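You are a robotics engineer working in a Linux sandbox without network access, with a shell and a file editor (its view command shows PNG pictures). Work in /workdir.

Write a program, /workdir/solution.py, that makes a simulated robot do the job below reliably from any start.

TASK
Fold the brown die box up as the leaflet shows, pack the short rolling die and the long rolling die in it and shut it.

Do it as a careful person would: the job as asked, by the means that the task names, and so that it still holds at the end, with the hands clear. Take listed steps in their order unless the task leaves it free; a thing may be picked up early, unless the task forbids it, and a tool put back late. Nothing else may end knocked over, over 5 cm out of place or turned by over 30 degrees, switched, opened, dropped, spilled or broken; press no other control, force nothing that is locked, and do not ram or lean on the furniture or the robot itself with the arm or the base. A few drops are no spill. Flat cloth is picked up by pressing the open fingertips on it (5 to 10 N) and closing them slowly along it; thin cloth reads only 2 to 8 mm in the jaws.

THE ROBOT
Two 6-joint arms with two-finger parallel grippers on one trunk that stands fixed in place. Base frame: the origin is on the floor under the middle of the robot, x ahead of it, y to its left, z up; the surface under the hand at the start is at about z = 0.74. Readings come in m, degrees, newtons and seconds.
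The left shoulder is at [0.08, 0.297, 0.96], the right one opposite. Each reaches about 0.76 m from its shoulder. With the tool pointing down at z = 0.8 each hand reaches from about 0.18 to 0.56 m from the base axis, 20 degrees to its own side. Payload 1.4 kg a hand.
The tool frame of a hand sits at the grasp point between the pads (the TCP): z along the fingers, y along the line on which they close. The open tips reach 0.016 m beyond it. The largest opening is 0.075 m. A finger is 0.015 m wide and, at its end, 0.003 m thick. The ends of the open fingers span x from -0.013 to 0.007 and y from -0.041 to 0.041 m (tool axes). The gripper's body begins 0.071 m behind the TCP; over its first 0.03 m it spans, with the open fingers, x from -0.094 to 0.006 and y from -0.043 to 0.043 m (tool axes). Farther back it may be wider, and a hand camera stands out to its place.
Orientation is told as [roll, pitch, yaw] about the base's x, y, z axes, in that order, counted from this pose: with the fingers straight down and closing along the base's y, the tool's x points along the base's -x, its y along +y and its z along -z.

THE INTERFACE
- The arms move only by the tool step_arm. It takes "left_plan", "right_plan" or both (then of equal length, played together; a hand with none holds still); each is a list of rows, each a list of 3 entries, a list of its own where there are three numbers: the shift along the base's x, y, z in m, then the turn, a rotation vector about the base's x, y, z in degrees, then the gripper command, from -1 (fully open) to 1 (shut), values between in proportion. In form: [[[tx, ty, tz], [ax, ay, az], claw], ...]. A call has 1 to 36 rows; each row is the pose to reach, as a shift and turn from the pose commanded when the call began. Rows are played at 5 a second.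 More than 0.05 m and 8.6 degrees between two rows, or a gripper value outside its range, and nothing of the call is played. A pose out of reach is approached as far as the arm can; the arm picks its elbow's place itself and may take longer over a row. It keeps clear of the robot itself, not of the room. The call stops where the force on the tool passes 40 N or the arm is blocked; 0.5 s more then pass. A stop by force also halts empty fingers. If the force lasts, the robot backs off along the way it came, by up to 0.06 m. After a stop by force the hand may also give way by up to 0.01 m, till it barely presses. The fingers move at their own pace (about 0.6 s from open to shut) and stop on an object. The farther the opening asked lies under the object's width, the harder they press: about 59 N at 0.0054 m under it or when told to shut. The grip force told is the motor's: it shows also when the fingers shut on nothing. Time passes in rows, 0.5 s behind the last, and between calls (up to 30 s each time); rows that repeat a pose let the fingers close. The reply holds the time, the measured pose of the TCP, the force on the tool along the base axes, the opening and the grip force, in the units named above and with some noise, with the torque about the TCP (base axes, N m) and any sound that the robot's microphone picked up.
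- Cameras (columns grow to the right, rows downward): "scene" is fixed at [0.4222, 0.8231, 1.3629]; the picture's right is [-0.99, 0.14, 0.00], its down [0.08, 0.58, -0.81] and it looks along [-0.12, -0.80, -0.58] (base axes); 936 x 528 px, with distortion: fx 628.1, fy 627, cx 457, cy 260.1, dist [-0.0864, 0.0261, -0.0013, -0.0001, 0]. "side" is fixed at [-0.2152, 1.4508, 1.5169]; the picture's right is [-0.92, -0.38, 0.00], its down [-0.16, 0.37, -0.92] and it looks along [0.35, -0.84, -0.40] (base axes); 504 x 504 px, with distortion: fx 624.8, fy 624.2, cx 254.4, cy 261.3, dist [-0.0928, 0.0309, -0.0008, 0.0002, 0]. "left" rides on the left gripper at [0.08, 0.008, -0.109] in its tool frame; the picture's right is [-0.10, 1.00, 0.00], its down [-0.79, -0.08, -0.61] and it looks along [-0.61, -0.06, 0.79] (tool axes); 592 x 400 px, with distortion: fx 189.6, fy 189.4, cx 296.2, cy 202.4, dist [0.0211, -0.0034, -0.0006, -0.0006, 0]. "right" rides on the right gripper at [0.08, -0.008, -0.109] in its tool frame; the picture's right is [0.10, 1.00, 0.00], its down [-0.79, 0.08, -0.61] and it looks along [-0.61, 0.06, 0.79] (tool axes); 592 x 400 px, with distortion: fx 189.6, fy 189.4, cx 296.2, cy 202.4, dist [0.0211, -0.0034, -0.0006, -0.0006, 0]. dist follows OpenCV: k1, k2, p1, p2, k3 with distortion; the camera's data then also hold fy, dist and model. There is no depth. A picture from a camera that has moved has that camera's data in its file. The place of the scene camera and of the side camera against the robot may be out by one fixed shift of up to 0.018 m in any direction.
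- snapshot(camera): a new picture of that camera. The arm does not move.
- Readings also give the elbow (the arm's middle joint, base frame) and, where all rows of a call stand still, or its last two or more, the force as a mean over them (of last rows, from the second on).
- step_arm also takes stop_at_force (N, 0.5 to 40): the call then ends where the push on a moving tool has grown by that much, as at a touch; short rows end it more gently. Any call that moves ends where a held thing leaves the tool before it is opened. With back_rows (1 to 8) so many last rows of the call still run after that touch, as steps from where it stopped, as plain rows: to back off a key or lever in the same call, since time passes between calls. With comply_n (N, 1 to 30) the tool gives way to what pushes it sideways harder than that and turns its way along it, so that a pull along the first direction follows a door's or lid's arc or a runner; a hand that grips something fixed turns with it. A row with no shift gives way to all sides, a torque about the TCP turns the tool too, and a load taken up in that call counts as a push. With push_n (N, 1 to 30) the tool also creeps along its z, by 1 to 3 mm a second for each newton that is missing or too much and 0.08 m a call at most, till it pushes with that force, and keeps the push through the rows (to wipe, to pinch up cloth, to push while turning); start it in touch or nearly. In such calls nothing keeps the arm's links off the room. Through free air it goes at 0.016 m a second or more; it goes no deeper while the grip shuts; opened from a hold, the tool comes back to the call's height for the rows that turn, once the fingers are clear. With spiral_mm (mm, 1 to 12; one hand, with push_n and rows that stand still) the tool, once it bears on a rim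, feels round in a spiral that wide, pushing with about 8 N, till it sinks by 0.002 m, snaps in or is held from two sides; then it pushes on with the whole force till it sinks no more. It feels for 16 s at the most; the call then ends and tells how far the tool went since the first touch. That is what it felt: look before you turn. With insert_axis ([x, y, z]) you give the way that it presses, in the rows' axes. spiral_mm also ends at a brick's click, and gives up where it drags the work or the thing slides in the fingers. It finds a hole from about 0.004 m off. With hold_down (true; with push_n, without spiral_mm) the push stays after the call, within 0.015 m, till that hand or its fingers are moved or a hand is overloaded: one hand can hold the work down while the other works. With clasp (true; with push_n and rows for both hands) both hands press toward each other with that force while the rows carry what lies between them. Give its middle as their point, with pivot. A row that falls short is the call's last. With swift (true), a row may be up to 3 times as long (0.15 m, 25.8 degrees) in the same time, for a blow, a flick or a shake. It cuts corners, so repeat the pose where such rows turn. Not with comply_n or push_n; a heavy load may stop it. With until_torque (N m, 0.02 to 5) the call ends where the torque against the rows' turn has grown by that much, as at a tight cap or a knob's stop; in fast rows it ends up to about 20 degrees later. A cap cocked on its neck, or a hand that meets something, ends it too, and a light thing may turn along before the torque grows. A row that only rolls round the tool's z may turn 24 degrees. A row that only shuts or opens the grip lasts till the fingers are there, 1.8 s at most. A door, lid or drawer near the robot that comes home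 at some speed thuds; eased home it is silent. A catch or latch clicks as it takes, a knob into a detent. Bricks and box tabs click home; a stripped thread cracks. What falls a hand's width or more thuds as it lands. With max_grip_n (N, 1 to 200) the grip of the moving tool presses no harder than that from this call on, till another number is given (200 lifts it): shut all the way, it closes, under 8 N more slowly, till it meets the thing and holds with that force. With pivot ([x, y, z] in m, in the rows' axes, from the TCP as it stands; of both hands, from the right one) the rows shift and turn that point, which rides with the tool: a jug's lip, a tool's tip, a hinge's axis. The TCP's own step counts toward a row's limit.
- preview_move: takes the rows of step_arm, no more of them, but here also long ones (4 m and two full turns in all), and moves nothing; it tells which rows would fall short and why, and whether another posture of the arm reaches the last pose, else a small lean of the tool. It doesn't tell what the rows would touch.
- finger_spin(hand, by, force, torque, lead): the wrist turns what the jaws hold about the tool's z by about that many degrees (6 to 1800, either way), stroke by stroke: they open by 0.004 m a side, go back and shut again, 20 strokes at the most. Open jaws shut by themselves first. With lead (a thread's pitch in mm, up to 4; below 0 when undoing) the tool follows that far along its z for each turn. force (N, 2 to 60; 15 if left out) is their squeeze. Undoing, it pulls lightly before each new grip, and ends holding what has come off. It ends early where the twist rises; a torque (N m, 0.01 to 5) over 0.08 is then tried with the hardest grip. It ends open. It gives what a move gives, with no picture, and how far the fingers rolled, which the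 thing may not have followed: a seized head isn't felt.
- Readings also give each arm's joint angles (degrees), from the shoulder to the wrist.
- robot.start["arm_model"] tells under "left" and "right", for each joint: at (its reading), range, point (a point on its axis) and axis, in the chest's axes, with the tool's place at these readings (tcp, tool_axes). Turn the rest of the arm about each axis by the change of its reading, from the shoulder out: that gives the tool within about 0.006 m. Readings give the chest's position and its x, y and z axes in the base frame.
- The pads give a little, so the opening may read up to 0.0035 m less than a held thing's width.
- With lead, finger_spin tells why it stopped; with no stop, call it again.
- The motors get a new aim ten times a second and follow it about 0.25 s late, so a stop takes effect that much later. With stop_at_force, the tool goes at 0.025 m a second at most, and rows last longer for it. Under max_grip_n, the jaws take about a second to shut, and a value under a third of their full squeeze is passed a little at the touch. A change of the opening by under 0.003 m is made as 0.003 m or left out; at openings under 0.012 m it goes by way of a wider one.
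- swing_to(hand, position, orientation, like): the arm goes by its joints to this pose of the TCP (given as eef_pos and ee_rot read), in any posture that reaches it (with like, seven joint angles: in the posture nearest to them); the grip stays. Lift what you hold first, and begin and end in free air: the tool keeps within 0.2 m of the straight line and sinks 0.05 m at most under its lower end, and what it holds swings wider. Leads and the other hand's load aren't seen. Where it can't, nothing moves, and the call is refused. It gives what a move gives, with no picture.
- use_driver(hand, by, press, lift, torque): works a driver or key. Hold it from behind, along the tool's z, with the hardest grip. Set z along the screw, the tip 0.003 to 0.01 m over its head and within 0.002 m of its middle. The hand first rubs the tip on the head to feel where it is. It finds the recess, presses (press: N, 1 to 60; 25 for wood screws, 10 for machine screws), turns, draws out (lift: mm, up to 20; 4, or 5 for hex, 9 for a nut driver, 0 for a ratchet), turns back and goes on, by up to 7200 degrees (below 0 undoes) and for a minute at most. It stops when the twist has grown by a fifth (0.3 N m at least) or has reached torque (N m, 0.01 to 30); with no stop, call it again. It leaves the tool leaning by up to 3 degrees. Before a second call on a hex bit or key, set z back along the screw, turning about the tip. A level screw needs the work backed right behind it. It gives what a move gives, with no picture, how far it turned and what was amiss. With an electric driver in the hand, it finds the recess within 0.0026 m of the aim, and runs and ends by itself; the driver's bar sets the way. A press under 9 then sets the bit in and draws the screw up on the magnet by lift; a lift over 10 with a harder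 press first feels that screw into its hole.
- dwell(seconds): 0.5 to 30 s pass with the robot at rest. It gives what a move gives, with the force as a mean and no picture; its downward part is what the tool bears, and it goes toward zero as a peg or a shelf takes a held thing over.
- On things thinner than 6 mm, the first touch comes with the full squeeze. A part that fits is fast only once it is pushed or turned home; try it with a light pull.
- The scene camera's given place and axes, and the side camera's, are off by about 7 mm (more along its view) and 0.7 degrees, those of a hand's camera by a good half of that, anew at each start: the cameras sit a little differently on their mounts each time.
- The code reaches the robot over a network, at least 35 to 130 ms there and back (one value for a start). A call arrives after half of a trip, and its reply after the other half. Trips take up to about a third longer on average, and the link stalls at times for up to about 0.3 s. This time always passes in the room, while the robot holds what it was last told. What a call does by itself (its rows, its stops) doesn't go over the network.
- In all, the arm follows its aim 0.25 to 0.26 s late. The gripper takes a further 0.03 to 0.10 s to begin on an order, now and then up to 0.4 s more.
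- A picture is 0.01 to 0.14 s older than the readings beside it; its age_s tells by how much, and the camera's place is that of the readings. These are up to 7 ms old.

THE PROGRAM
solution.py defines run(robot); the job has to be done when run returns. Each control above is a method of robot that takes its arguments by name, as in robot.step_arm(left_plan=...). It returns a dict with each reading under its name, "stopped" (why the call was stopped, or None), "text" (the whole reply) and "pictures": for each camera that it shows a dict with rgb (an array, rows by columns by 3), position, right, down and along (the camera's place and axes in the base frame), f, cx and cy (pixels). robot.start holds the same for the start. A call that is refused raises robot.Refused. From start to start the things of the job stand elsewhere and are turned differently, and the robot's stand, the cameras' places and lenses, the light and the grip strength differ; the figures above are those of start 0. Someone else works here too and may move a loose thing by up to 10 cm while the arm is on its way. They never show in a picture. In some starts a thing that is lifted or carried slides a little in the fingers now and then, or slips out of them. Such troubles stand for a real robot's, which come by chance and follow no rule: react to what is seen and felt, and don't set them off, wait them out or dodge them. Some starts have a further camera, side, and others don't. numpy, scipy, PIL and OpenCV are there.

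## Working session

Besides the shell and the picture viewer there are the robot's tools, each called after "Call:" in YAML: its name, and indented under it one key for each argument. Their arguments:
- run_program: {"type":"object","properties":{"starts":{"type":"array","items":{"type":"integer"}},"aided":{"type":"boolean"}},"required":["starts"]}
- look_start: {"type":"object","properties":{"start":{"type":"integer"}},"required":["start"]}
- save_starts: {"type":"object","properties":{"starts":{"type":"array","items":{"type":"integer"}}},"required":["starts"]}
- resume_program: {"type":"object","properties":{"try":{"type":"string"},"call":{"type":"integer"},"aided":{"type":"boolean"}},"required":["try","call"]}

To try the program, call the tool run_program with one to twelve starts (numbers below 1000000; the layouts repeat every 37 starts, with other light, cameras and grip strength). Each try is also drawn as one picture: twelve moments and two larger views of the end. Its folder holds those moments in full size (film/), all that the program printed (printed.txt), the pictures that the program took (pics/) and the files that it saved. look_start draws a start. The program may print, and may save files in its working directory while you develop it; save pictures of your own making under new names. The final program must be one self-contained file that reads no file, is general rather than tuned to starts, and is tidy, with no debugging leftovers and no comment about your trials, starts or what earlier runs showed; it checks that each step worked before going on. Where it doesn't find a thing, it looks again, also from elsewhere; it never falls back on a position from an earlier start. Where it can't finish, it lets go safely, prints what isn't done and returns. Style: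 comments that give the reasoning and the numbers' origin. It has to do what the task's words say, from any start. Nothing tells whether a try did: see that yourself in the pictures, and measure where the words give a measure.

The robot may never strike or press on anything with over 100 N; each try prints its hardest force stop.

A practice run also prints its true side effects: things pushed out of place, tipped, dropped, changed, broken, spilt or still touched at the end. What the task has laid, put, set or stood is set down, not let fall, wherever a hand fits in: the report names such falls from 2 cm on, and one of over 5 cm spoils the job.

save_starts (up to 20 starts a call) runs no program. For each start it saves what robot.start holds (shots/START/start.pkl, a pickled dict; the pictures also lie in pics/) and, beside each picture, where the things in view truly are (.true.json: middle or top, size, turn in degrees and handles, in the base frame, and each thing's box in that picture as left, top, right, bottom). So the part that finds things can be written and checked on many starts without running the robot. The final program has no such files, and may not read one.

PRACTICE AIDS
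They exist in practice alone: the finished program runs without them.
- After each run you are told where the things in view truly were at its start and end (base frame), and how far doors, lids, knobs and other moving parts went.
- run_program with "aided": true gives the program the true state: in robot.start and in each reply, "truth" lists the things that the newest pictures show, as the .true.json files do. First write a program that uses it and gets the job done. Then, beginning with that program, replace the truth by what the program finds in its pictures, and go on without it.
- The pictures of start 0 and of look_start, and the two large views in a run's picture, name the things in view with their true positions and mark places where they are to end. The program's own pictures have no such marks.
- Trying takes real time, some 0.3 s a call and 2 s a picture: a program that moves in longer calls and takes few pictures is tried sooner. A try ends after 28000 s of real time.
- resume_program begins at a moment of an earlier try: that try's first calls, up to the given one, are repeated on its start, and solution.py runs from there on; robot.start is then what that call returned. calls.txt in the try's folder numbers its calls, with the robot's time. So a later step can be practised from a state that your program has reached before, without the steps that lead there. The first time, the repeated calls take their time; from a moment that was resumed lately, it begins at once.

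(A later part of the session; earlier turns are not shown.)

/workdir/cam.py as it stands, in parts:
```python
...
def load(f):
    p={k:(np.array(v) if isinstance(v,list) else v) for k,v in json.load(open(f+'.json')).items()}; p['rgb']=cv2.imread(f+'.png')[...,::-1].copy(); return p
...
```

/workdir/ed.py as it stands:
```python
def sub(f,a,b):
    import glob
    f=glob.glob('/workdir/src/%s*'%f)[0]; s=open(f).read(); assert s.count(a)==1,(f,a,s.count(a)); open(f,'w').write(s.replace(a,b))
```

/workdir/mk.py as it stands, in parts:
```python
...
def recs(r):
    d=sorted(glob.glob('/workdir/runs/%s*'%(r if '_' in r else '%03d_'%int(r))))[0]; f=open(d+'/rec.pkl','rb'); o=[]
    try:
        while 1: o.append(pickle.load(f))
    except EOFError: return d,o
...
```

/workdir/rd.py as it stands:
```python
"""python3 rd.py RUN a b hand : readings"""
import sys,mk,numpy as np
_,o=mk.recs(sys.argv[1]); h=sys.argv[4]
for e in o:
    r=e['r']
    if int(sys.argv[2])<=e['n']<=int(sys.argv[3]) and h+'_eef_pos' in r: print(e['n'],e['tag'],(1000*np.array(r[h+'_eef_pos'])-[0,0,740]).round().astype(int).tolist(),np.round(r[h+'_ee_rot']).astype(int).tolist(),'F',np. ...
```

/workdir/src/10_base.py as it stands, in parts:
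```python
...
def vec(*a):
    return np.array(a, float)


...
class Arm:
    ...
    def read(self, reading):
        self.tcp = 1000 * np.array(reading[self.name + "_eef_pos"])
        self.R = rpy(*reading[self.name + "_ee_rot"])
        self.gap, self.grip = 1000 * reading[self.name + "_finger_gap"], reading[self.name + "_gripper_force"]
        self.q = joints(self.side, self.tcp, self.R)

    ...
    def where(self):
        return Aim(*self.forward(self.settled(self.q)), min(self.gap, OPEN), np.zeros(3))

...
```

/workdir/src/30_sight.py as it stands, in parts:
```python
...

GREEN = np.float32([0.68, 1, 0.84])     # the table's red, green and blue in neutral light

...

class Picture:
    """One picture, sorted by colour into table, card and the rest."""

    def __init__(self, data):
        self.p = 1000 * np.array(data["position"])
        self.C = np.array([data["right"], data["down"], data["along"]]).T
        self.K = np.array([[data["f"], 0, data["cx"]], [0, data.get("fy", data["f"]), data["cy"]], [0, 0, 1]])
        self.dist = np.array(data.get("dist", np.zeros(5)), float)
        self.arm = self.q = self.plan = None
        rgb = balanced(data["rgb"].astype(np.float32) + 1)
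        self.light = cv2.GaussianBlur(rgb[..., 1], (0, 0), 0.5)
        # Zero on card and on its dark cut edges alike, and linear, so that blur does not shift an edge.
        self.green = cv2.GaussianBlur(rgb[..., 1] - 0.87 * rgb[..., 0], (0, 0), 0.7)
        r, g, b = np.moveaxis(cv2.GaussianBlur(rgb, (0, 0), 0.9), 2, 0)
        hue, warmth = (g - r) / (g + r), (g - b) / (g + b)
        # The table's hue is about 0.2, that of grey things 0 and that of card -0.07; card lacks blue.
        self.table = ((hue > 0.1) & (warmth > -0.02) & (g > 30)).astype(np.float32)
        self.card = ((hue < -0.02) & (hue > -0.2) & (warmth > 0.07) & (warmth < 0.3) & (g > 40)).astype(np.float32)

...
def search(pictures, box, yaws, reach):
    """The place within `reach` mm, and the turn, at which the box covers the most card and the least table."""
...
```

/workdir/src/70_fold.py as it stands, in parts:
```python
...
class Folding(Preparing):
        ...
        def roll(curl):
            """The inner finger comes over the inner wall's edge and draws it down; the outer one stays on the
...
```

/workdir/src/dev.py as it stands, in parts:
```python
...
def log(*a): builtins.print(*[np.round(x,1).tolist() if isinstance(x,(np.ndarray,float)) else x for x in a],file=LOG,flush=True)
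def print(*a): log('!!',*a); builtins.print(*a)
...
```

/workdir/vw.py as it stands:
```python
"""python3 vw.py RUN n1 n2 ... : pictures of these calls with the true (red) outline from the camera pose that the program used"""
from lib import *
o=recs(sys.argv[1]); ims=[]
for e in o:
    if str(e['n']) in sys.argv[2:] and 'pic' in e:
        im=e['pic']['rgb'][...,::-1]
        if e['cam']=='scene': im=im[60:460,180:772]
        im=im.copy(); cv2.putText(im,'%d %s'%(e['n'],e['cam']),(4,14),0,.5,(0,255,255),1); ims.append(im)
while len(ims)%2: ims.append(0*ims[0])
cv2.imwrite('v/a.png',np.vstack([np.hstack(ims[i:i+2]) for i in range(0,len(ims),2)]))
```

```bash
cd /workdir && sed -n '/^# 9 /,/^# 10 /p' runs/055_start54/log.txt | cut -c1-170 | grep -v -E '^[0-9]+ (free|rise|rest|travel):[0-9]+ $' | head -120
```

```text
# 9 raise and lock the front wall t=407
   look 396/61 y+3 I-5 Rf-6 r[0,2,3]
   look 376/63 x+3 y+6 I-5 Rf-6
187 hold_tray:7 
188 press:1 l0,0,5 
189 curl_front:28 r-4,0,-2 
190 clamp:3 g2.2 F=6 T=22 I=7
191 lift:2 g2.2 F=56 T=9 I=-5
192 lift:3 
193 lift:5 F=30 T=14 I=-1
194 curl_front:31 
195 curl_front:32 
196 clamp:3 g2.5 T=11
197 curl_front:34 r2,-4,11 g2.2 F=9 T=102 I=6
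198 curl_front:36 
199 curl_front:37 r0,-4,2 g2.2 F=0 T=69 I=2 @=394,-13,0,90,0
200 lift:2 r2,-1,4 g2.2 F=59 T=54 I=0
201 lift:3 
202 lift:5 F=31 T=59
203 curl_front:39 
   curled =92 Lb=-1 Rb=-1 F=32 T=59 I=0 B=0 Lid=0 Lw=0 Rw=0 
206 raise_front:24 g70.9 Lf=99 Rf=98 F=91 T=53
207 raise_front:41 r-5,-5,-9 g33.1 Ls=90 Rs=90 Lf=90 Rf=90 T=98 I=53
208 raise_front:43 r-4,0,6 g8.6 Ls=88 Rs=88 T=69 I=111
209 raise_front:45 
210 raise_front:46 r-3,-4,2 I=107
211 raise_front:51 r-3,-5,-4 
212 raise_front:52 g8.6 I=111
213 raise_front:53 r-3,0,17 g8.6 
214 raise_front:54 r-9,-5,-2 I=108
215 raise_front:51 r-4,-5,-3 
216 raise_front:52 g8.6 I=112
217 raise_front:53 r-4,0,18 g8.6 
218 raise_front:54 r-3,-4,8 F=89 T=72 I=102
219 raise_front:51 r-4,-6,-13 
220 raise_front:52 r-3,-1,-12 g8.6 T=70 I=111
221 raise_front:53 r-2,1,12 g8.6 
222 raise_front:54 r-8,-5,-1 I=109
223 raise_front:55 
!! Could not raise and lock the front wall: the tabs have not clicked home.
229 release:4 
# 9 raise and lock the front wall t=535
   look 442/18*346/24*345/25*442/18 y+3 T+30 I-109 Rs-5 r[-2,1,5]
236 travel:2 l-4,0,-4 
   look 425/23 y+4 T+30 I-109 Rs-5 l[-3,0,1]
239 hold_tray:7 
240 press:1 l0,0,4 
241 raise_front:24 Lf=96 Rf=96 F=91 T=60 I=66 B=2 @=395,-13,3,91,2
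242 raise_front:24 r-1,-41,-42 
243 raise_front:41 r3,-39,10 Ls=86 Rs=86 T=58 I=64 @=397,-11,0,92,0
244 raise_front:43 r3,-14,6 Lf=93 Rf=93 T=56
245 raise_front:45 
246 raise_front:46 r2,-30,7 Lf=95 Rf=95
247 raise_front:51 r0,-25,-4 T=54
248 raise_front:52 r3,-12,-2 Lf=89 Rf=89 F=86 I=62
249 raise_front:53 r-1,-16,8 Ls=84 Rs=84
250 raise_front:54 r-2,-36,-1 Lf=95 Rf=95 F=91 T=52
251 raise_front:51 r-1,-25,-3 
252 raise_front:52 r0,-13,-2 Lf=89 Rf=89 F=85 I=60
253 raise_front:53 r-4,-19,0 Lf=93 Rf=93 F=90
254 raise_front:54 r-6,-36,-1 Lf=95 Rf=95
255 raise_front:51 r-2,-25,-3 T=50
256 raise_front:52 r-1,-13,-2 Lf=89 Rf=89 F=85
257 raise_front:53 r-4,-19,0 Lf=94 Rf=94 F=90
258 raise_front:54 r-6,-37,-1 
259 raise_front:55 r0,-6,2 Lf=87 Rf=87 F=52
!! Could not raise and lock the front wall: the tabs have not clicked home.
260 free:8 r0,-5,2 
265 release:4 B=0
# 9 raise and lock the front wall t=617
   look 407/43*320/16*407/43*402/45 y+8 F-6 T+51 I-59 r[-1,0,2]
272 travel:2 l-4,0,-4 
   look 338/44 x+3 y+6 F-6 T+51 I-59
275 hold_tray:7 
276 press:1 l1,0,4 @=399,-12,0,92,0
277 raise_front:24 Lf=93 Rf=95 F=83 T=48 I=54
278 raise_front:24 g71.3 Lf=96 F=91
279 raise_front:41 r-2,-5,-14 Ls=87 Rs=87 Lf=89 Rf=89 F=88 T=63 I=87
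280 raise_front:43 r-3,6,-3 g21.6 T=72 I=95 row 11 (right hand): the held thing left the tool
281 raise_front:43 l4,-1,5 g8.6 F=90 I=109
282 raise_front:45 
283 raise_front:46 r0,-4,0 T=75 I=104
284 raise_front:51 r-1,-5,-5 Ls=89 Rs=89
285 raise_front:52 g9.4 T=78 I=102
286 raise_front:53 r5,2,0 g9.4 T=86 I=94 heard: click, click
287 raise_front:54 r1,-4,-2 
288 raise_front:55 r2,-4,-3 
292 regain:3 
295 release:4 
297 regain:3 
# 10 fold in the far back ear t=679
```

```bash
cd /workdir && cat > fr.py <<'E'
import glob,sys,pickle,re,numpy as np,mk
for d in sorted(x for g in sys.argv[1:] for x in glob.glob('runs/'+g+'*')):
    f=open(d+'/rec.pkl','rb'); o=[]
    try:
        while 1: o.append(pickle.load(f))
    except EOFError: pass
    L=open(d+'/log.txt').read()
    if '# 9 ' not in L: continue
    sec=L[L.index('# 9 '):]; sec=re.split(r'\n# \d+ ',sec[4:])[0]; by={e['n']:e for e in o}
    A=lambda e,k:round(e['th']['brown die box '+k]['now'])
    S=lambda e:'F%d T%d I%d e%d s%d'%(A(e,'front wall'),A(e,'wall top'),A(e,'inner wall'),A(e,'left front ear'),A(e,'left side'))
    lk=[l for l in sec.split('\n') if 'look' in l][:2]; out=[d[5:].replace('start',''),' '.join(re.findall(r'y[+-]\d+|r\[.*\]',lk[0])) or '-']
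    cur=re.search(r'F=(\d+) T=(\d+) I=(-?\d+) B',sec); out.append('c%s/%s/%s'%cur.groups() if cur else '')
    for l in sec.split('\n'):
        m=re.match(r'(\d+) raise_front:(\d+) (r\S+)?',l)
        if m and (m.group(2) in('24','41','43','53') or 'click' in l): out.append('|%s %s %s%s'%(m.group(2),(m.group(3) or 'r')[1:],S(by[int(m.group(1))]) if m.group(2) in('24','41') else 'T%d'%A(by[int(m.group(1))],'wall top'),' C'*l.count('click')))
    print(*out)
E
python3 fr.py 053 054 055
```

```text
053_1 r[0,-1,3]  |24 -4,3,1 F88 T26 I46 e90 s78 |41 -1,3,14 F91 T33 I96 e92 s84 |43 -1,7,24 T54 |53 -2,5,16 T60 |53 -2,5,16 T60 |53 -3,5,15 T60
053_2 -  |24  F88 T56 I2 e96 s80 |41  F90 T99 I43 e93 s91 |43 1,2,7 T70 |53 -2,2,17 T81 C C
053_21 r[0,0,4]  |24  F88 T57 I1 e98 s79 |41 -1,-3,-5 F90 T99 I50 e92 s91 |43 0,2,9 T70 |53 -3,2,16 T81 C C
053_24 r[0,0,3]  |24  F90 T14 I54 e91 s78 |41 -1,2,20 F91 T20 I101 e92 s82 |43 0,9,32 T33 |53 1,5,3 T59 |53 -2,3,15 T60 |53 -3,3,16 T60
053_3 -  |24  F86 T55 I2 e98 s76 |41 0,1,-5 F89 T97 I49 e90 s90 |43 -2,6,0 T72 |43  T72 |52  T82 C C |53 0,3,20 T82
053_31 r[-1,0,3]  |24  F86 T57 I1 e96 s79 |41 0,3,22 F91 T85 I21 e103 s92 |43 1,4,12 T74 |46  T81 C C
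053_4 -  |24  F91 T57 I2 e106 s77 |41 -3,-5,-10 F90 T98 I53 e91 s90 |43  T69 |53 -2,-1,17 T81 C C
053_5 y-5  |24  F86 T28 I35 e89 s78 |41 1,4,13 F91 T37 I93 e93 s84 |43 1,8,22 T55 |53 3,10,0 T61 |53 1,9,12 T61 |53 0,7,13 T60
053_7 r[1,1,2]  |24  F89 T51 I2 e96 s80 |41 -7,-4,-11 F89 T97 I57 e90 s90 |41  F89 T97 I56 e90 s90 |43 -5,1,-1 T72 |53 -1,2,18 T81 C C
053_8 -  |24  F86 T23 I48 e89 s77 |41 -1,9,30 F92 T17 I80 e103 s81 |43 -1,14,45 T0 |53 -9,10,57 T20
054_0 r[0,1,4] c28/64/1 |24  F88 T57 I1 e95 s81 |41 -2,-2,-4 F90 T98 I50 e92 s91 |43 -1,2,6 T70 |53 -2,1,20 T81 C C
054_1 r[0,-1,3] c32/56/5 |24  F91 T51 I5 e100 s79 |41 -3,-3,-6 F90 T98 I51 e91 s90 |43 -1,1,5 T70 |53 -1,1,13 T83 C C
054_10 - c34/60/0 |24  F91 T53 I0 e102 s79 |41 -2,-4,-11 F90 T98 I51 e92 s90 |43 -3,7,3 T81 |43  T73 |52 1,0,-4 T81 C C |53 -1,-1,19 T81
054_12 r[0,1,2] c32/61/-1 |24  F92 T55 I-1 e100 s81 |41 -5,-5,-12 F89 T97 I55 e90 s90 |41  F89 T97 I55 e90 s90 |43 -6,6,1 T83 |43  T70 |53 0,3,19 T81 C C
054_13 r[0,1,3] c32/60/0 |24  F91 T54 I0 e99 s81 |41 -3,-5,-11 F89 T97 I55 e90 s90 |43 -4,5,-3 T78 |43  T68 |53  T84 C C
054_15 r[0,0,4] c31/64/-1 |24  F91 T58 I-1 e102 s80 |41 -4,-5,-13 F89 T97 I56 e90 s90 |43  T68 |53 -4,0,19 T78 |54 -8,-6,0 T80 C C
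054_24 r[0,0,3] c30/64/-1 |24  F91 T58 I-1 e104 s78 |41 -2,-2,-5 F90 T98 I50 e92 s90 |43 1,1,4 T70 |53 -2,1,21 T80 C C
054_31 r[-1,0,3] c34/53/0 |24  F90 T49 I0 e96 s80 |41 -2,-4,-5 F90 T94 I53 e91 s90 |43 -1,1,6 T69 |53  T70 |53 -3,0,17 T70 |53 -4,1,18 T69
054_5 y-4 c31/56/2 |24  F88 T51 I2 e95 s79 |41 -1,-1,-5 F90 T98 I49 e92 s91 |43 -1,3,9 T71 |53 2,5,1 T86 C C
054_6 - c28/63/0 |24  F88 T57 I0 e99 s78 |41  F90 T98 I43 e92 s90 |43 1,3,7 T70 |53 2,5,2 T86 C C
054_8 y-3 c32/58/0 |24  F90 T53 I0 e98 s81 |41  F90 T98 I46 e92 s91 |43 0,2,6 T68 |53 -2,2,13 T81 C C
054_9 y-3 r[0,1,2] c30/55/2 |24  F90 T50 I2 e96 s80 |41 -2,-1,-7 F90 T98 I51 e92 s90 |43 -2,4,6 T70 |53 -1,2,23 T81 C C
055_53 r[0,0,3] c27/66/-1 |24  F89 T60 I-1 e99 s81 |41 0,-3,-4 F90 T99 I49 e92 s91 |43 1,1,7 T70 |53 -1,0,19 T80 C C
055_54 y+3 r[0,2,3] c32/59/0 |24  F91 T53 I0 e99 s81 |41 -5,-5,-9 F90 T98 I53 e90 s90 |43 -4,0,6 T69 |53 -3,0,17 T70 |53 -4,0,18 T69 |53 -2,1,12 T70
055_55 r[-1,2,5] c27/62/0 |24  F88 T56 I0 e99 s77 |41 -4,-1,-13 F90 T97 I53 e90 s90 |43  T69 |53 -3,4,16 T80 C C
055_56 r[0,0,4] c29/65/0 |24 1,-2,-4 F87 T60 I0 e96 s80 |41  F90 T99 I43 e92 s91 |43 1,1,8 T74 |46  T81 C C
055_57 - c34/58/-1 |24  F92 T52 I0 e102 s79 |41 0,-1,30 F91 T59 I38 e106 s86 |43 3,1,46 T92 |53 -5,5,58 T75
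055_59 - c32/59/0 |24  F90 T52 I0 e98 s81 |41 -2,-2,-8 F90 T98 I50 e90 s90 |43 -2,2,4 T71 |53 -2,3,14 T81 C C
055_60 - c33/60/-1 |24  F91 T53 I-1 e100 s81 |41 3,-2,25 F91 T56 I51 e99 s86 |43 3,-1,5 T70 |53 1,-2,17 T80 C C
055_64 r[1,3,1] c33/60/0 |24  F90 T54 I0 e97 s81 |41 -2,-4,-9 F90 T96 I54 e90 s90 |43 -2,0,6 T70 |53 -2,0,18 T80 C C
055_67 r[1,0,4] c30/60/1 |24  F88 T55 I1 e97 s80 |41 -4,-4,-8 F90 T98 I52 e91 s90 |43 -4,0,7 T69 |53 -4,0,17 T69 |53 -6,1,16 T80 C C
055_71 - c27/65/6 |24  F92 T59 I11 e108 s79 |41  F90 T98 I45 e92 s90 |43  T75 |46  T81 C C
055_73 r[0,0,3] c33/57/0 |24  F91 T51 I0 e98 s81 |41 -2,-4,-10 F90 T97 I54 e90 s90 |43 -3,5,0 T78 |43  T73 |52 -1,-2,-5 T79 C C |53 -2,-1,16 T80
```

```bash
cd /workdir && ls *.md *.txt old 2>/dev/null | head -30; cat > fr2.py <<'E'
import glob,sys,pickle,re,numpy as np,mk
for d in sorted(x for g in sys.argv[1:] for x in glob.glob('runs/'+g+'*')):
    f=open(d+'/rec.pkl','rb'); o=[]
    try:
        while 1: o.append(pickle.load(f))
    except EOFError: pass
    out=[d[5:].replace('start','')]; A=lambda e,k:e['th']['brown die box '+k]['now']
    for e in o:
        t=e['tag']
        if t.startswith('raise_front') and t[-2:] in('45','46','52','53'):
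            r=e['r']; out.append('|%s g%.1f %.0fN %.0f/%.0f/%.0f%s%s'%(t[-2:],1000*r['right_finger_gap'],r['right_gripper_force'],A(e,'front wall'),A(e,'wall top'),A(e,'inner wall'),' z%.0f'%r['right_wrist_force'][2] if t[-2:]=='53' else '',' C' if 'click' in str(r.get('heard')) else ''))
    print(*out[:9])
E
python3 fr2.py 054 055; python3 rd.py 055_start57 196 203 right;  python3 rd.py 055_start54 206 209 right
```

```text
old:
a1.py
a2.py
e1.py
e2.py
e3.py
e4.py
exp6
lay.py
src_039
src_042
src_047
src_051
src_053
src_054
src_ctx6
054_0 |45 g8.3 59N 90/70/110 |46 g15.5 0N 90/70/109 |52 g8.9 28N 90/73/107 |53 g8.9 29N 90/81/99 z32 C
054_1 |45 g8.3 56N 90/70/110 |46 g15.3 0N 90/70/109 |52 g8.8 18N 90/69/111 |53 g9.4 21N 90/83/97 z29 C
054_10 |45 g8.7 25N 90/73/107 |46 g14.8 0N 90/78/101 |52 g8.9 29N 90/81/99 C |53 g8.9 29N 90/81/99 z34
054_12 |45 g8.9 16N 90/70/111 |46 g15.0 0N 90/70/109 |52 g8.7 27N 90/70/110 |53 g9.0 28N 90/81/99 z32 C
054_13 |45 g8.4 59N 90/68/112 |46 g15.4 1N 90/70/105 |52 g8.8 18N 90/69/111 |53 g9.1 21N 90/84/96 z24 C
054_15 |45 g8.6 35N 90/68/112 |46 g14.6 0N 90/70/107 |52 g8.6 34N 90/70/110 |53 g8.9 35N 90/78/102 z30
054_24 |45 g8.7 23N 90/70/110 |46 g14.8 0N 90/70/109 |52 g8.7 28N 90/70/110 |53 g9.0 30N 90/80/100 z32 C
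054_31 |45 g8.5 56N 90/69/111 |46 g15.3 0N 89/72/102 |52 g11.1 11N 90/70/106 |53 g10.7 9N 90/70/109 z23 |52 g8.6 35N 90/70/110 |53 g8.6 36N 90/70/110 z31 |52 g8.6 36N 90/69/111 |53 g8.6 36N 90/69/111 z32
054_5 |45 g8.4 52N 90/71/109 |46 g15.6 0N 90/70/109 |52 g9.1 12N 90/70/110 |53 g9.1 14N 90/86/95 z23 C
054_6 |45 g9.0 28N 90/70/111 |46 g14.8 0N 90/70/109 |52 g9.4 11N 90/69/109 |53 g9.4 10N 90/86/94 z24 C
054_8 |45 g8.3 55N 90/68/112 |46 g15.4 0N 89/71/102 |52 g10.8 8N 90/70/107 |53 g9.1 20N 90/81/100 z30 C
054_9 |45 g8.4 56N 90/70/110 |46 g15.4 0N 90/70/109 |52 g8.9 22N 90/70/110 |53 g9.1 23N 90/81/100 z34 C
055_53 |45 g8.3 60N 90/70/110 |46 g15.4 0N 90/70/109 |52 g8.9 28N 90/76/105 |53 g8.9 28N 90/80/100 z32 C
055_54 |45 g8.6 25N 90/69/111 |46 g14.8 0N 90/70/107 |52 g8.6 34N 90/69/111 |53 g8.6 33N 90/70/110 z31 |52 g8.6 35N 90/68/112 |53 g8.6 35N 90/69/111 z31 |52 g8.6 33N 90/70/111 |53 g8.6 32N 90/70/110 z28
055_55 |45 g8.8 16N 90/69/111 |46 g15.0 1N 90/70/108 |52 g8.8 32N 90/70/110 |53 g8.8 32N 90/80/100 z32 C
055_56 |45 g8.7 32N 90/74/106 |46 g14.7 1N 90/81/98 C
055_57 |45 g0.0 40N 87/93/27 |46 g15.0 1N 88/96/24 |52 g0.6 0N 90/90/24 |53 g0.6 0N 80/75/29 z6
055_59 |45 g8.5 50N 90/71/109 |46 g15.5 0N 90/70/109 |52 g8.9 18N 90/69/111 |53 g9.2 20N 90/81/100 z29 C
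055_60 |45 g8.5 52N 90/70/110 |46 g15.5 0N 90/70/109 |52 g8.9 25N 90/74/106 |53 g8.9 25N 90/80/100 z31 C
055_64 |45 g8.4 52N 90/70/110 |46 g15.4 0N 90/70/109 |52 g9.0 23N 90/73/107 |53 g9.0 23N 90/80/100 z31 C
055_67 |45 g8.8 26N 90/69/111 |46 g14.7 0N 90/70/107 |52 g8.6 37N 90/69/111 |53 g8.6 36N 90/69/111 z32 |52 g8.8 26N 90/70/110 |53 g9.0 26N 90/80/100 z30 C
055_70
055_71 |45 g8.4 58N 90/75/105 |46 g15.6 0N 90/81/98 C
055_73 |45 g8.4 52N 90/73/108 |46 g15.4 0N 90/76/102 |52 g9.0 27N 90/79/101 C |53 g9.2 28N 90/80/101 z30
196 raise_front:24 [381, -55, 86] [57, 1, 0] F [4, -5, 1] g71.7 1N
197 raise_front:41 [378, -42, 69] [1, 2, 0] F [1, -1, 20] g36.2 10N
198 raise_front:43 [382, -58, 71] [1, 0, 0] F [2, 1, 17] g0.0 40N
199 raise_front:45 [382, -58, 71] [1, 0, 0] F [3, 1, 17] g0.0 40N
200 raise_front:46 [380, -47, 70] [2, 1, 0] F [-3, -4, 19] g15.0 1N
201 raise_front:51 [380, -47, 72] [2, 0, 0] F [0, -1, 6] g15.0 0N
202 raise_front:52 [382, -55, 72] [2, 0, 0] F [1, 2, 9] g0.6 0N
203 raise_front:53 [374, -57, 74] [2, 3, 0] F [2, 2, 6] g0.6 0N
206 raise_front:24 [388, -61, 87] [58, -2, 0] F [2, -3, 2] g70.9 1N
207 raise_front:41 [382, -48, 29] [1, 0, 0] F [1, 2, 4] g33.1 2N
208 raise_front:43 [384, -61, 29] [2, 0, 0] F [4, 4, 2] g8.6 25N
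209 raise_front:45 [384, -61, 29] [2, 0, 0] F [4, 4, 1] g8.6 25N
```

```bash
cd /workdir; python3 vw.py 055_start70 $(grep -m1 -n '' runs/055_start70/log.txt >/dev/null; python3 - <<'E'
import mk
_,o=mk.recs('055_start70'); print(*[e['n'] for e in o if 'pic' in e][:10])
E
)
```

```text
(no output)
```

View /workdir/v/a.png

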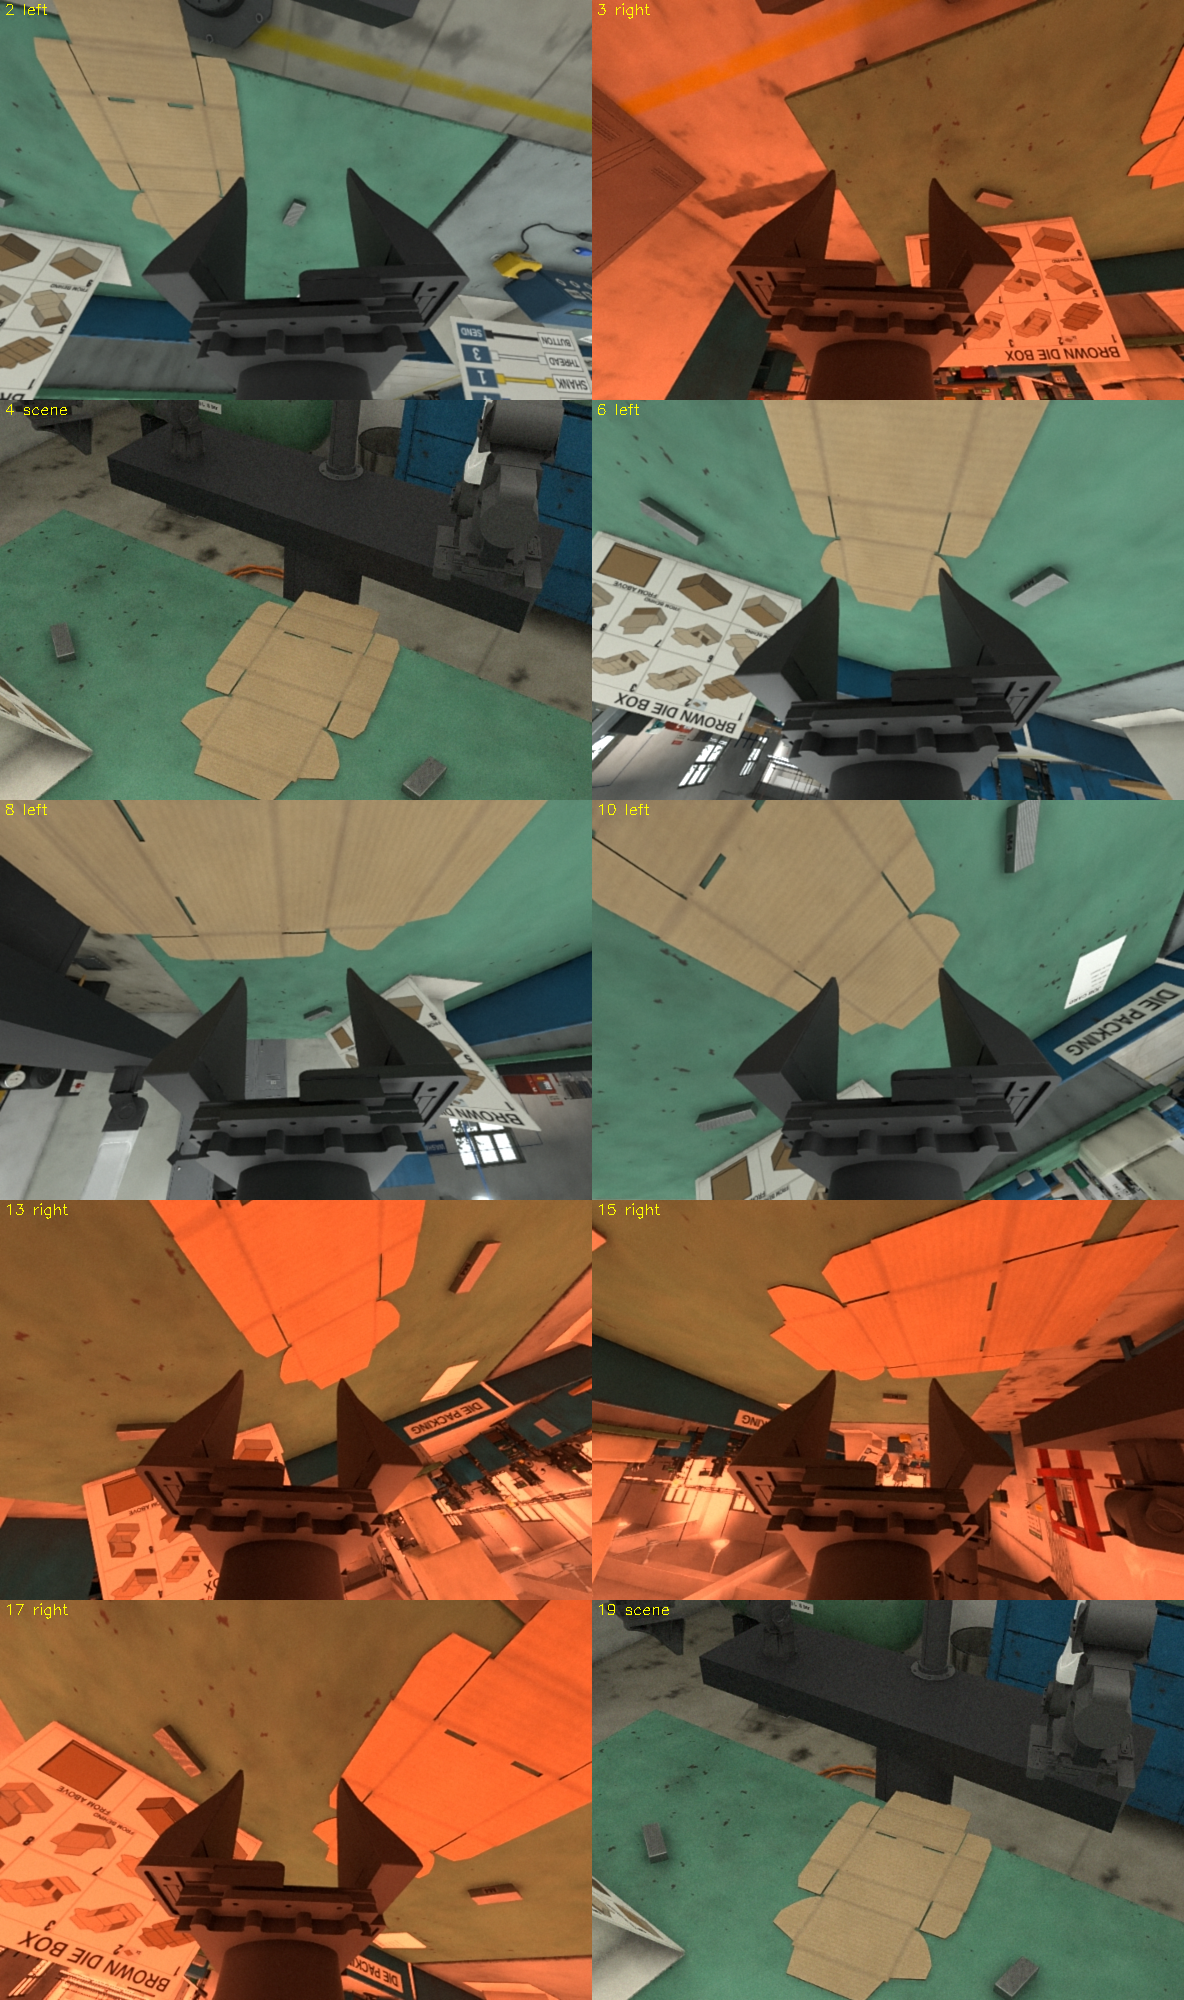

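Call:
save_starts:
  starts: [1001,1002,1003,1004,1005,1006,1007,1008,1009,1010,1011,1012,1013,1014,1015,1016,1017,1018,1019,1020]

```text
shots/1001: start.pkl, pics/000_scene.true.json, pics/000_right.true.json, pics/000_left.true.json, pics/000_side.true.json
shots/1002: start.pkl, pics/000_scene.true.json, pics/000_right.true.json, pics/000_left.true.json, pics/000_side.true.json
shots/1003: start.pkl, pics/000_scene.true.json, pics/000_right.true.json, pics/000_left.true.json, pics/000_side.true.json
shots/1004: start.pkl, pics/000_scene.true.json, pics/000_right.true.json, pics/000_left.true.json, pics/000_side.true.json
shots/1005: start.pkl, pics/000_scene.true.json, pics/000_right.true.json, pics/000_left.true.json, pics/000_side.true.json
shots/1006: start.pkl, pics/000_scene.true.json, pics/000_right.true.json, pics/000_left.true.json, pics/000_side.true.json
shots/1007: start.pkl, pics/000_scene.true.json, pics/000_right.true.json, pics/000_left.true.json, pics/000_side.true.json
shots/1008: start.pkl, pics/000_scene.true.json, pics/000_right.true.json, pics/000_left.true.json, pics/000_side.true.json
shots/1009: start.pkl, pics/000_scene.true.json, pics/000_right.true.json, pics/000_left.true.json, pics/000_side.true.json
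shots/1010: start.pkl, pics/000_scene.true.json, pics/000_right.true.json, pics/000_left.true.json, pics/000_side.true.json
shots/1011: start.pkl, pics/000_scene.true.json, pics/000_right.true.json, pics/000_left.true.json, pics/000_side.true.json
shots/1012: start.pkl, pics/000_scene.true.json, pics/000_right.true.json, pics/000_left.true.json, pics/000_side.true.json
shots/1013: start.pkl, pics/000_scene.true.json, pics/000_right.true.json, pics/000_left.true.json, pics/000_side.true.json
shots/1014: start.pkl, pics/000_scene.true.json, pics/000_right.true.json, pics/000_left.true.json, pics/000_side.true.json
shots/1015: start.pkl, pics/000_scene.true.json, pics/000_right.true.json, pics/000_left.true.json, pics/000_side.true.json
shots/1016: start.pkl, pics/000_scene.true.json, pics/000_right.true.json, pics/000_left.true.json, pics/000_side.true.json
shots/1017: start.pkl, pics/000_scene.true.json, pics/000_right.true.json, pics/000_left.true.json, pics/000_side.true.json
shots/1018: start.pkl, pics/000_scene.true.json, pics/000_right.true.json, pics/000_left.true.json, pics/000_side.true.json
shots/1019: start.pkl, pics/000_scene.true.json, pics/000_right.true.json, pics/000_left.true.json, pics/000_side.true.json
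shots/1020: start.pkl, pics/000_scene.true.json, pics/000_right.true.json, pics/000_left.true.json, pics/000_side.true.json
```

```bash
cd /workdir && ls shots | sort -n | tr '\n' ' ' && cat > mos.py <<'E'
import sys,cv2,numpy as np
S=sys.argv[1:]; rows=[]
for s in S:
    t=[cv2.resize(cv2.imread('shots/%s/pics/000_%s.png'%(s,c)),(120,80),interpolation=cv2.INTER_AREA) for c in('left','right','scene')]
    r=np.hstack(t); cv2.putText(r,s,(2,12),0,.4,(0,255,255),1); rows.append(r)
while len(rows)%4: rows.append(0*rows[0])
cv2.imwrite('v/a.png',np.vstack([np.hstack(rows[i:i+4]) for i in range(0,len(rows),4)]))
E
python3 mos.py $(seq 1001 1020) $(ls shots | sort -n | awk '$1<1000')
```

```text
0 1 2 3 4 5 6 7 8 9 10 11 12 13 14 15 16 17 18 19 20 21 22 23 24 25 26 27 28 29 30 31 32 33 34 35 36 1001 1002 1003 1004 1005 1006 1007 1008 1009 1010 1011 1012 1013 1014 1015 1016 1017 1018 1019 1020 
```

View /workdir/v/a.png

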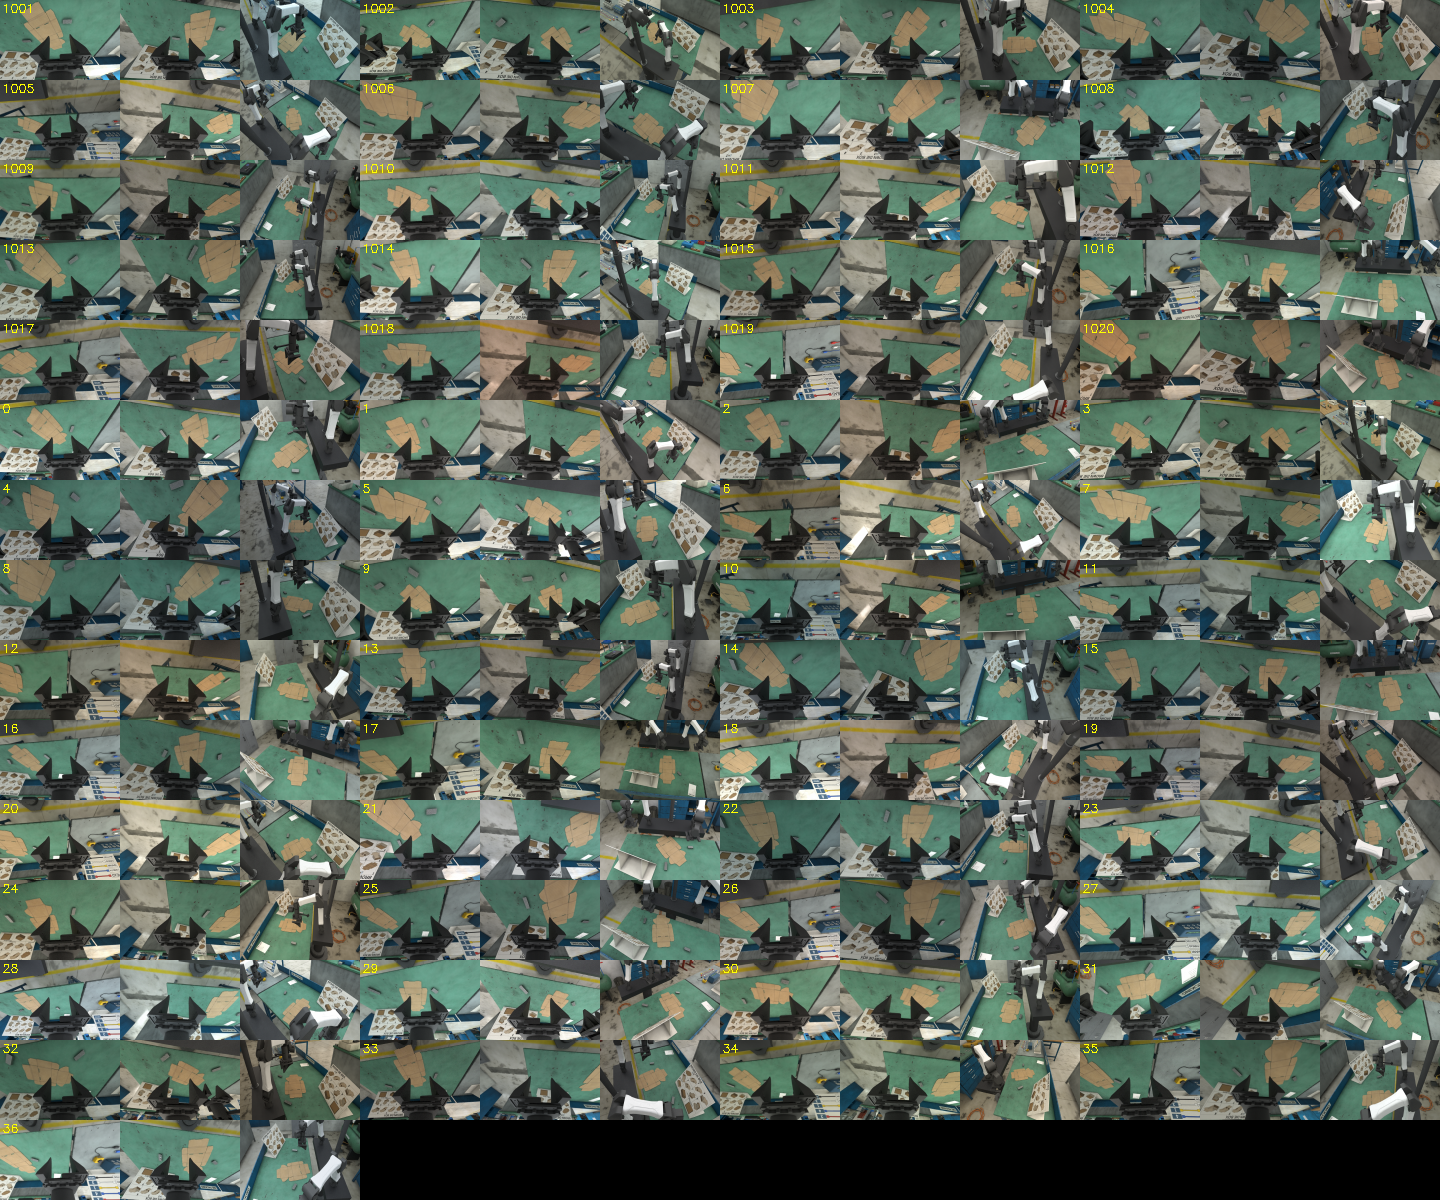

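```bash
cd /workdir && ls runs/055_start70/pics | grep right.png | head -6; python3 - <<'E'
import cv2,numpy as np,glob
def st(rgb,x,y,k=4):
    r,g,b=rgb[y-k:y+k,x-k:x+k].reshape(-1,3).mean(0); return '(%d %d %d) %.2f %.2f'%(r,g,b,np.log(r/g),np.log(b/g))
F=sorted(glob.glob('runs/055_start70/pics/*right.png'))
rgb=cv2.imread(F[2])[...,::-1].astype(float); print(F[2])
for n,p in dict(table=(100,100),table2=(500,30),card=(330,50),card2=(320,140),grip=(300,370),grip2=(215,230),die=(474,68),leaf=(120,350)).items(): print(n,st(rgb,*p))
F=sorted(glob.glob('runs/055_start70/pics/*left.png'))
rgb=cv2.imread(F[2])[...,::-1].astype(float); print(F[2])
for n,p in dict(table=(100,50),table2=(500,80),card=(300,50),card2=(300,150),grip=(300,370),grip2=(215,230),die=(445,185),leaf=(10,250)).items(): print(n,st(rgb,*p))
E
```

```text
000_right.png
003_right.png
015_right.png
018_right.png
020_right.png
037_right.png
runs/055_start70/pics/015_right.png
table (139 90 45) 0.43 -0.69
table2 (139 93 47) 0.39 -0.67
card (254 103 45) 0.90 -0.82
card2 (254 107 47) 0.86 -0.83
grip (57 21 8) 0.98 -0.89
grip2 (68 28 13) 0.86 -0.79
die (200 98 59) 0.71 -0.51
leaf (198 85 41) 0.85 -0.72
runs/055_start70/pics/006_left.png
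table (87 129 108) -0.39 -0.18
table2 (97 146 121) -0.41 -0.18
card (174 150 110) 0.15 -0.31
card2 (171 149 110) 0.14 -0.30
grip (25 26 26) -0.03 -0.03
grip2 (32 35 30) -0.06 -0.14
die (114 122 116) -0.06 -0.05
leaf (203 204 191) -0.01 -0.07
```

```bash
cd /workdir && python3 - <<'E'
from ed import sub
s=open('src/30_sight.py').read(); a=s.index('GREEN = np.float32'); b=s.index('class Picture:')
s=s[:a]+'''LEVELS = np.arange(256.0)
LIGHT = np.where(LEVELS < 11, LEVELS / 3295, ((LEVELS / 255 + 0.055) / 1.055) ** 2.4)   # of each level, by sRGB
GREEN = vec(-0.8, -0.35)    # the table's tint without a cast: the logarithms of its red and blue over its green


def balanced(rgb):
    """A camera's colour cast can make steel, or even the table, look like card. But it shifts all tints alike,
    and any picture holds much of two that lie a known step apart: the table's green and the robot's grey."""
    light = LIGHT[cv2.resize(rgb, None, fx=0.25, fy=0.25, interpolation=cv2.INTER_AREA)].reshape(-1, 3) + 1e-4
    tints, step = np.log(light[:, ::2] / light[:, 1:2]), 0.05
    bins = np.arange(-4, 4, step)
    counts = cv2.GaussianBlur(np.histogram2d(*tints.T, (bins, bins))[0], (0, 0), 1.5)
    pairs = counts * np.roll(counts, np.round(GREEN / step).astype(int), (0, 1))
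    peak = bins[list(np.unravel_index(pairs.argmax(), pairs.shape))] + step / 2
    table = np.median(np.vstack([peak, tints[abs(tints - peak).max(1) < 0.15]]), axis=0)
    r, g, b = (np.interp(LIGHT * gain, LIGHT, LEVELS)[rgb[..., i]]
               for i, gain in enumerate(np.insert(np.exp(GREEN - table), 1, 1)))
    # Where red was burnt out, blue still tells card from grey.
    r = np.maximum(r, (rgb[..., 0] > 250) * g * np.where(b < 0.79 * g, 1.17, 0.97))
    return np.dstack([r, g, b]).astype(np.float32)


'''+s[b:]
open('src/30_sight.py','w').write(s)
sub('30','''balanced(data["rgb"].astype(np.float32) + 1)''','''balanced(np.ascontiguousarray(data["rgb"], np.uint8)) + 1''')
E
cat > bal.py <<'E'
from lib import *
import time,random
def tab(rgb):
    r,g,b=np.moveaxis(cv2.GaussianBlur(balanced(rgb),(0,0),.9)+1,2,0); hue,w=(g-r)/(g+r),(g-b)/(g+b); t=(hue>.1)&(w>-.02)&(g>30)
    return t,hue,w
def cast(rgb,gr,gb,ex=1):
    return np.dstack([np.interp(LIGHT*g*ex,LIGHT,LEVELS)[rgb[...,i]] for i,g in enumerate((gr,1,gb))]).round().astype(np.uint8)
F=glob.glob('runs/05[45]_*/pics/*.png')+glob.glob('shots/*/pics/000_[lrs][eic]*.png'); F=[f for f in F if 'side' not in f]; random.seed(1); random.shuffle(F); bad=0; H=[]
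t0=time.time()
for f in F[:900]:
    rgb=cv2.imread(f)[...,::-1].copy(); t,hue,w=tab(rgb)
    r,g,b=np.moveaxis(cv2.GaussianBlur(rgb.astype(np.float32),(0,0),.9)+1,2,0); old=((g-r)/(g+r)>.1)&((g-b)/(g+b)>-.02)&(g>30)
    H.append((np.median(hue[t]),np.median(w[t])))
    if (old!=t).mean()>.05 and 'start70' not in f: print('differs',f,round((old!=t).mean(),2))
    if 'start70' not in f:
        gr,gb=np.exp(random.uniform(-1,1.7)),np.exp(random.uniform(-1.1,1.1)); t2=tab(cast(rgb,gr,gb,min(1,1/(.3*gr+.6+.1*gb))))[0]
        if (t2!=t).mean()>.08: bad+=1; print('cast',f,round(gr,2),round(gb,2),round((t2!=t).mean(),2))
print(bad,np.percentile(H,[0,5,50,95,100],axis=0).round(3).tolist(),time.time()-t0)
E
python3 bal.py 2>&1 | tail -25
python3 - <<'E'
from lib import *
F=sorted(glob.glob('runs/055_start70/pics/*right.png'))[1:5]; ims=[]
import json
for f in F:
    rgb=cv2.imread(f)[...,::-1].copy(); P=Picture(dict(rgb=rgb,position=[0,0,1],right=[1,0,0],down=[0,1,0],along=[0,0,1],f=1,cx=0,cy=0))
    ims.append(np.vstack([np.clip(balanced(rgb),0,255).astype(np.uint8)[...,::-1],(np.dstack([0*P.card,P.table,P.card])*200).astype(np.uint8)]))
cv2.imwrite('v/a.png',cv2.resize(np.hstack(ims),None,fx=.6,fy=.6,interpolation=cv2.INTER_AREA))
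E
```

```text
0 [[0.178, 0.078], [0.181, 0.079], [0.185, 0.081], [0.191, 0.083], [0.195, 0.084]] 47.310925006866455
```

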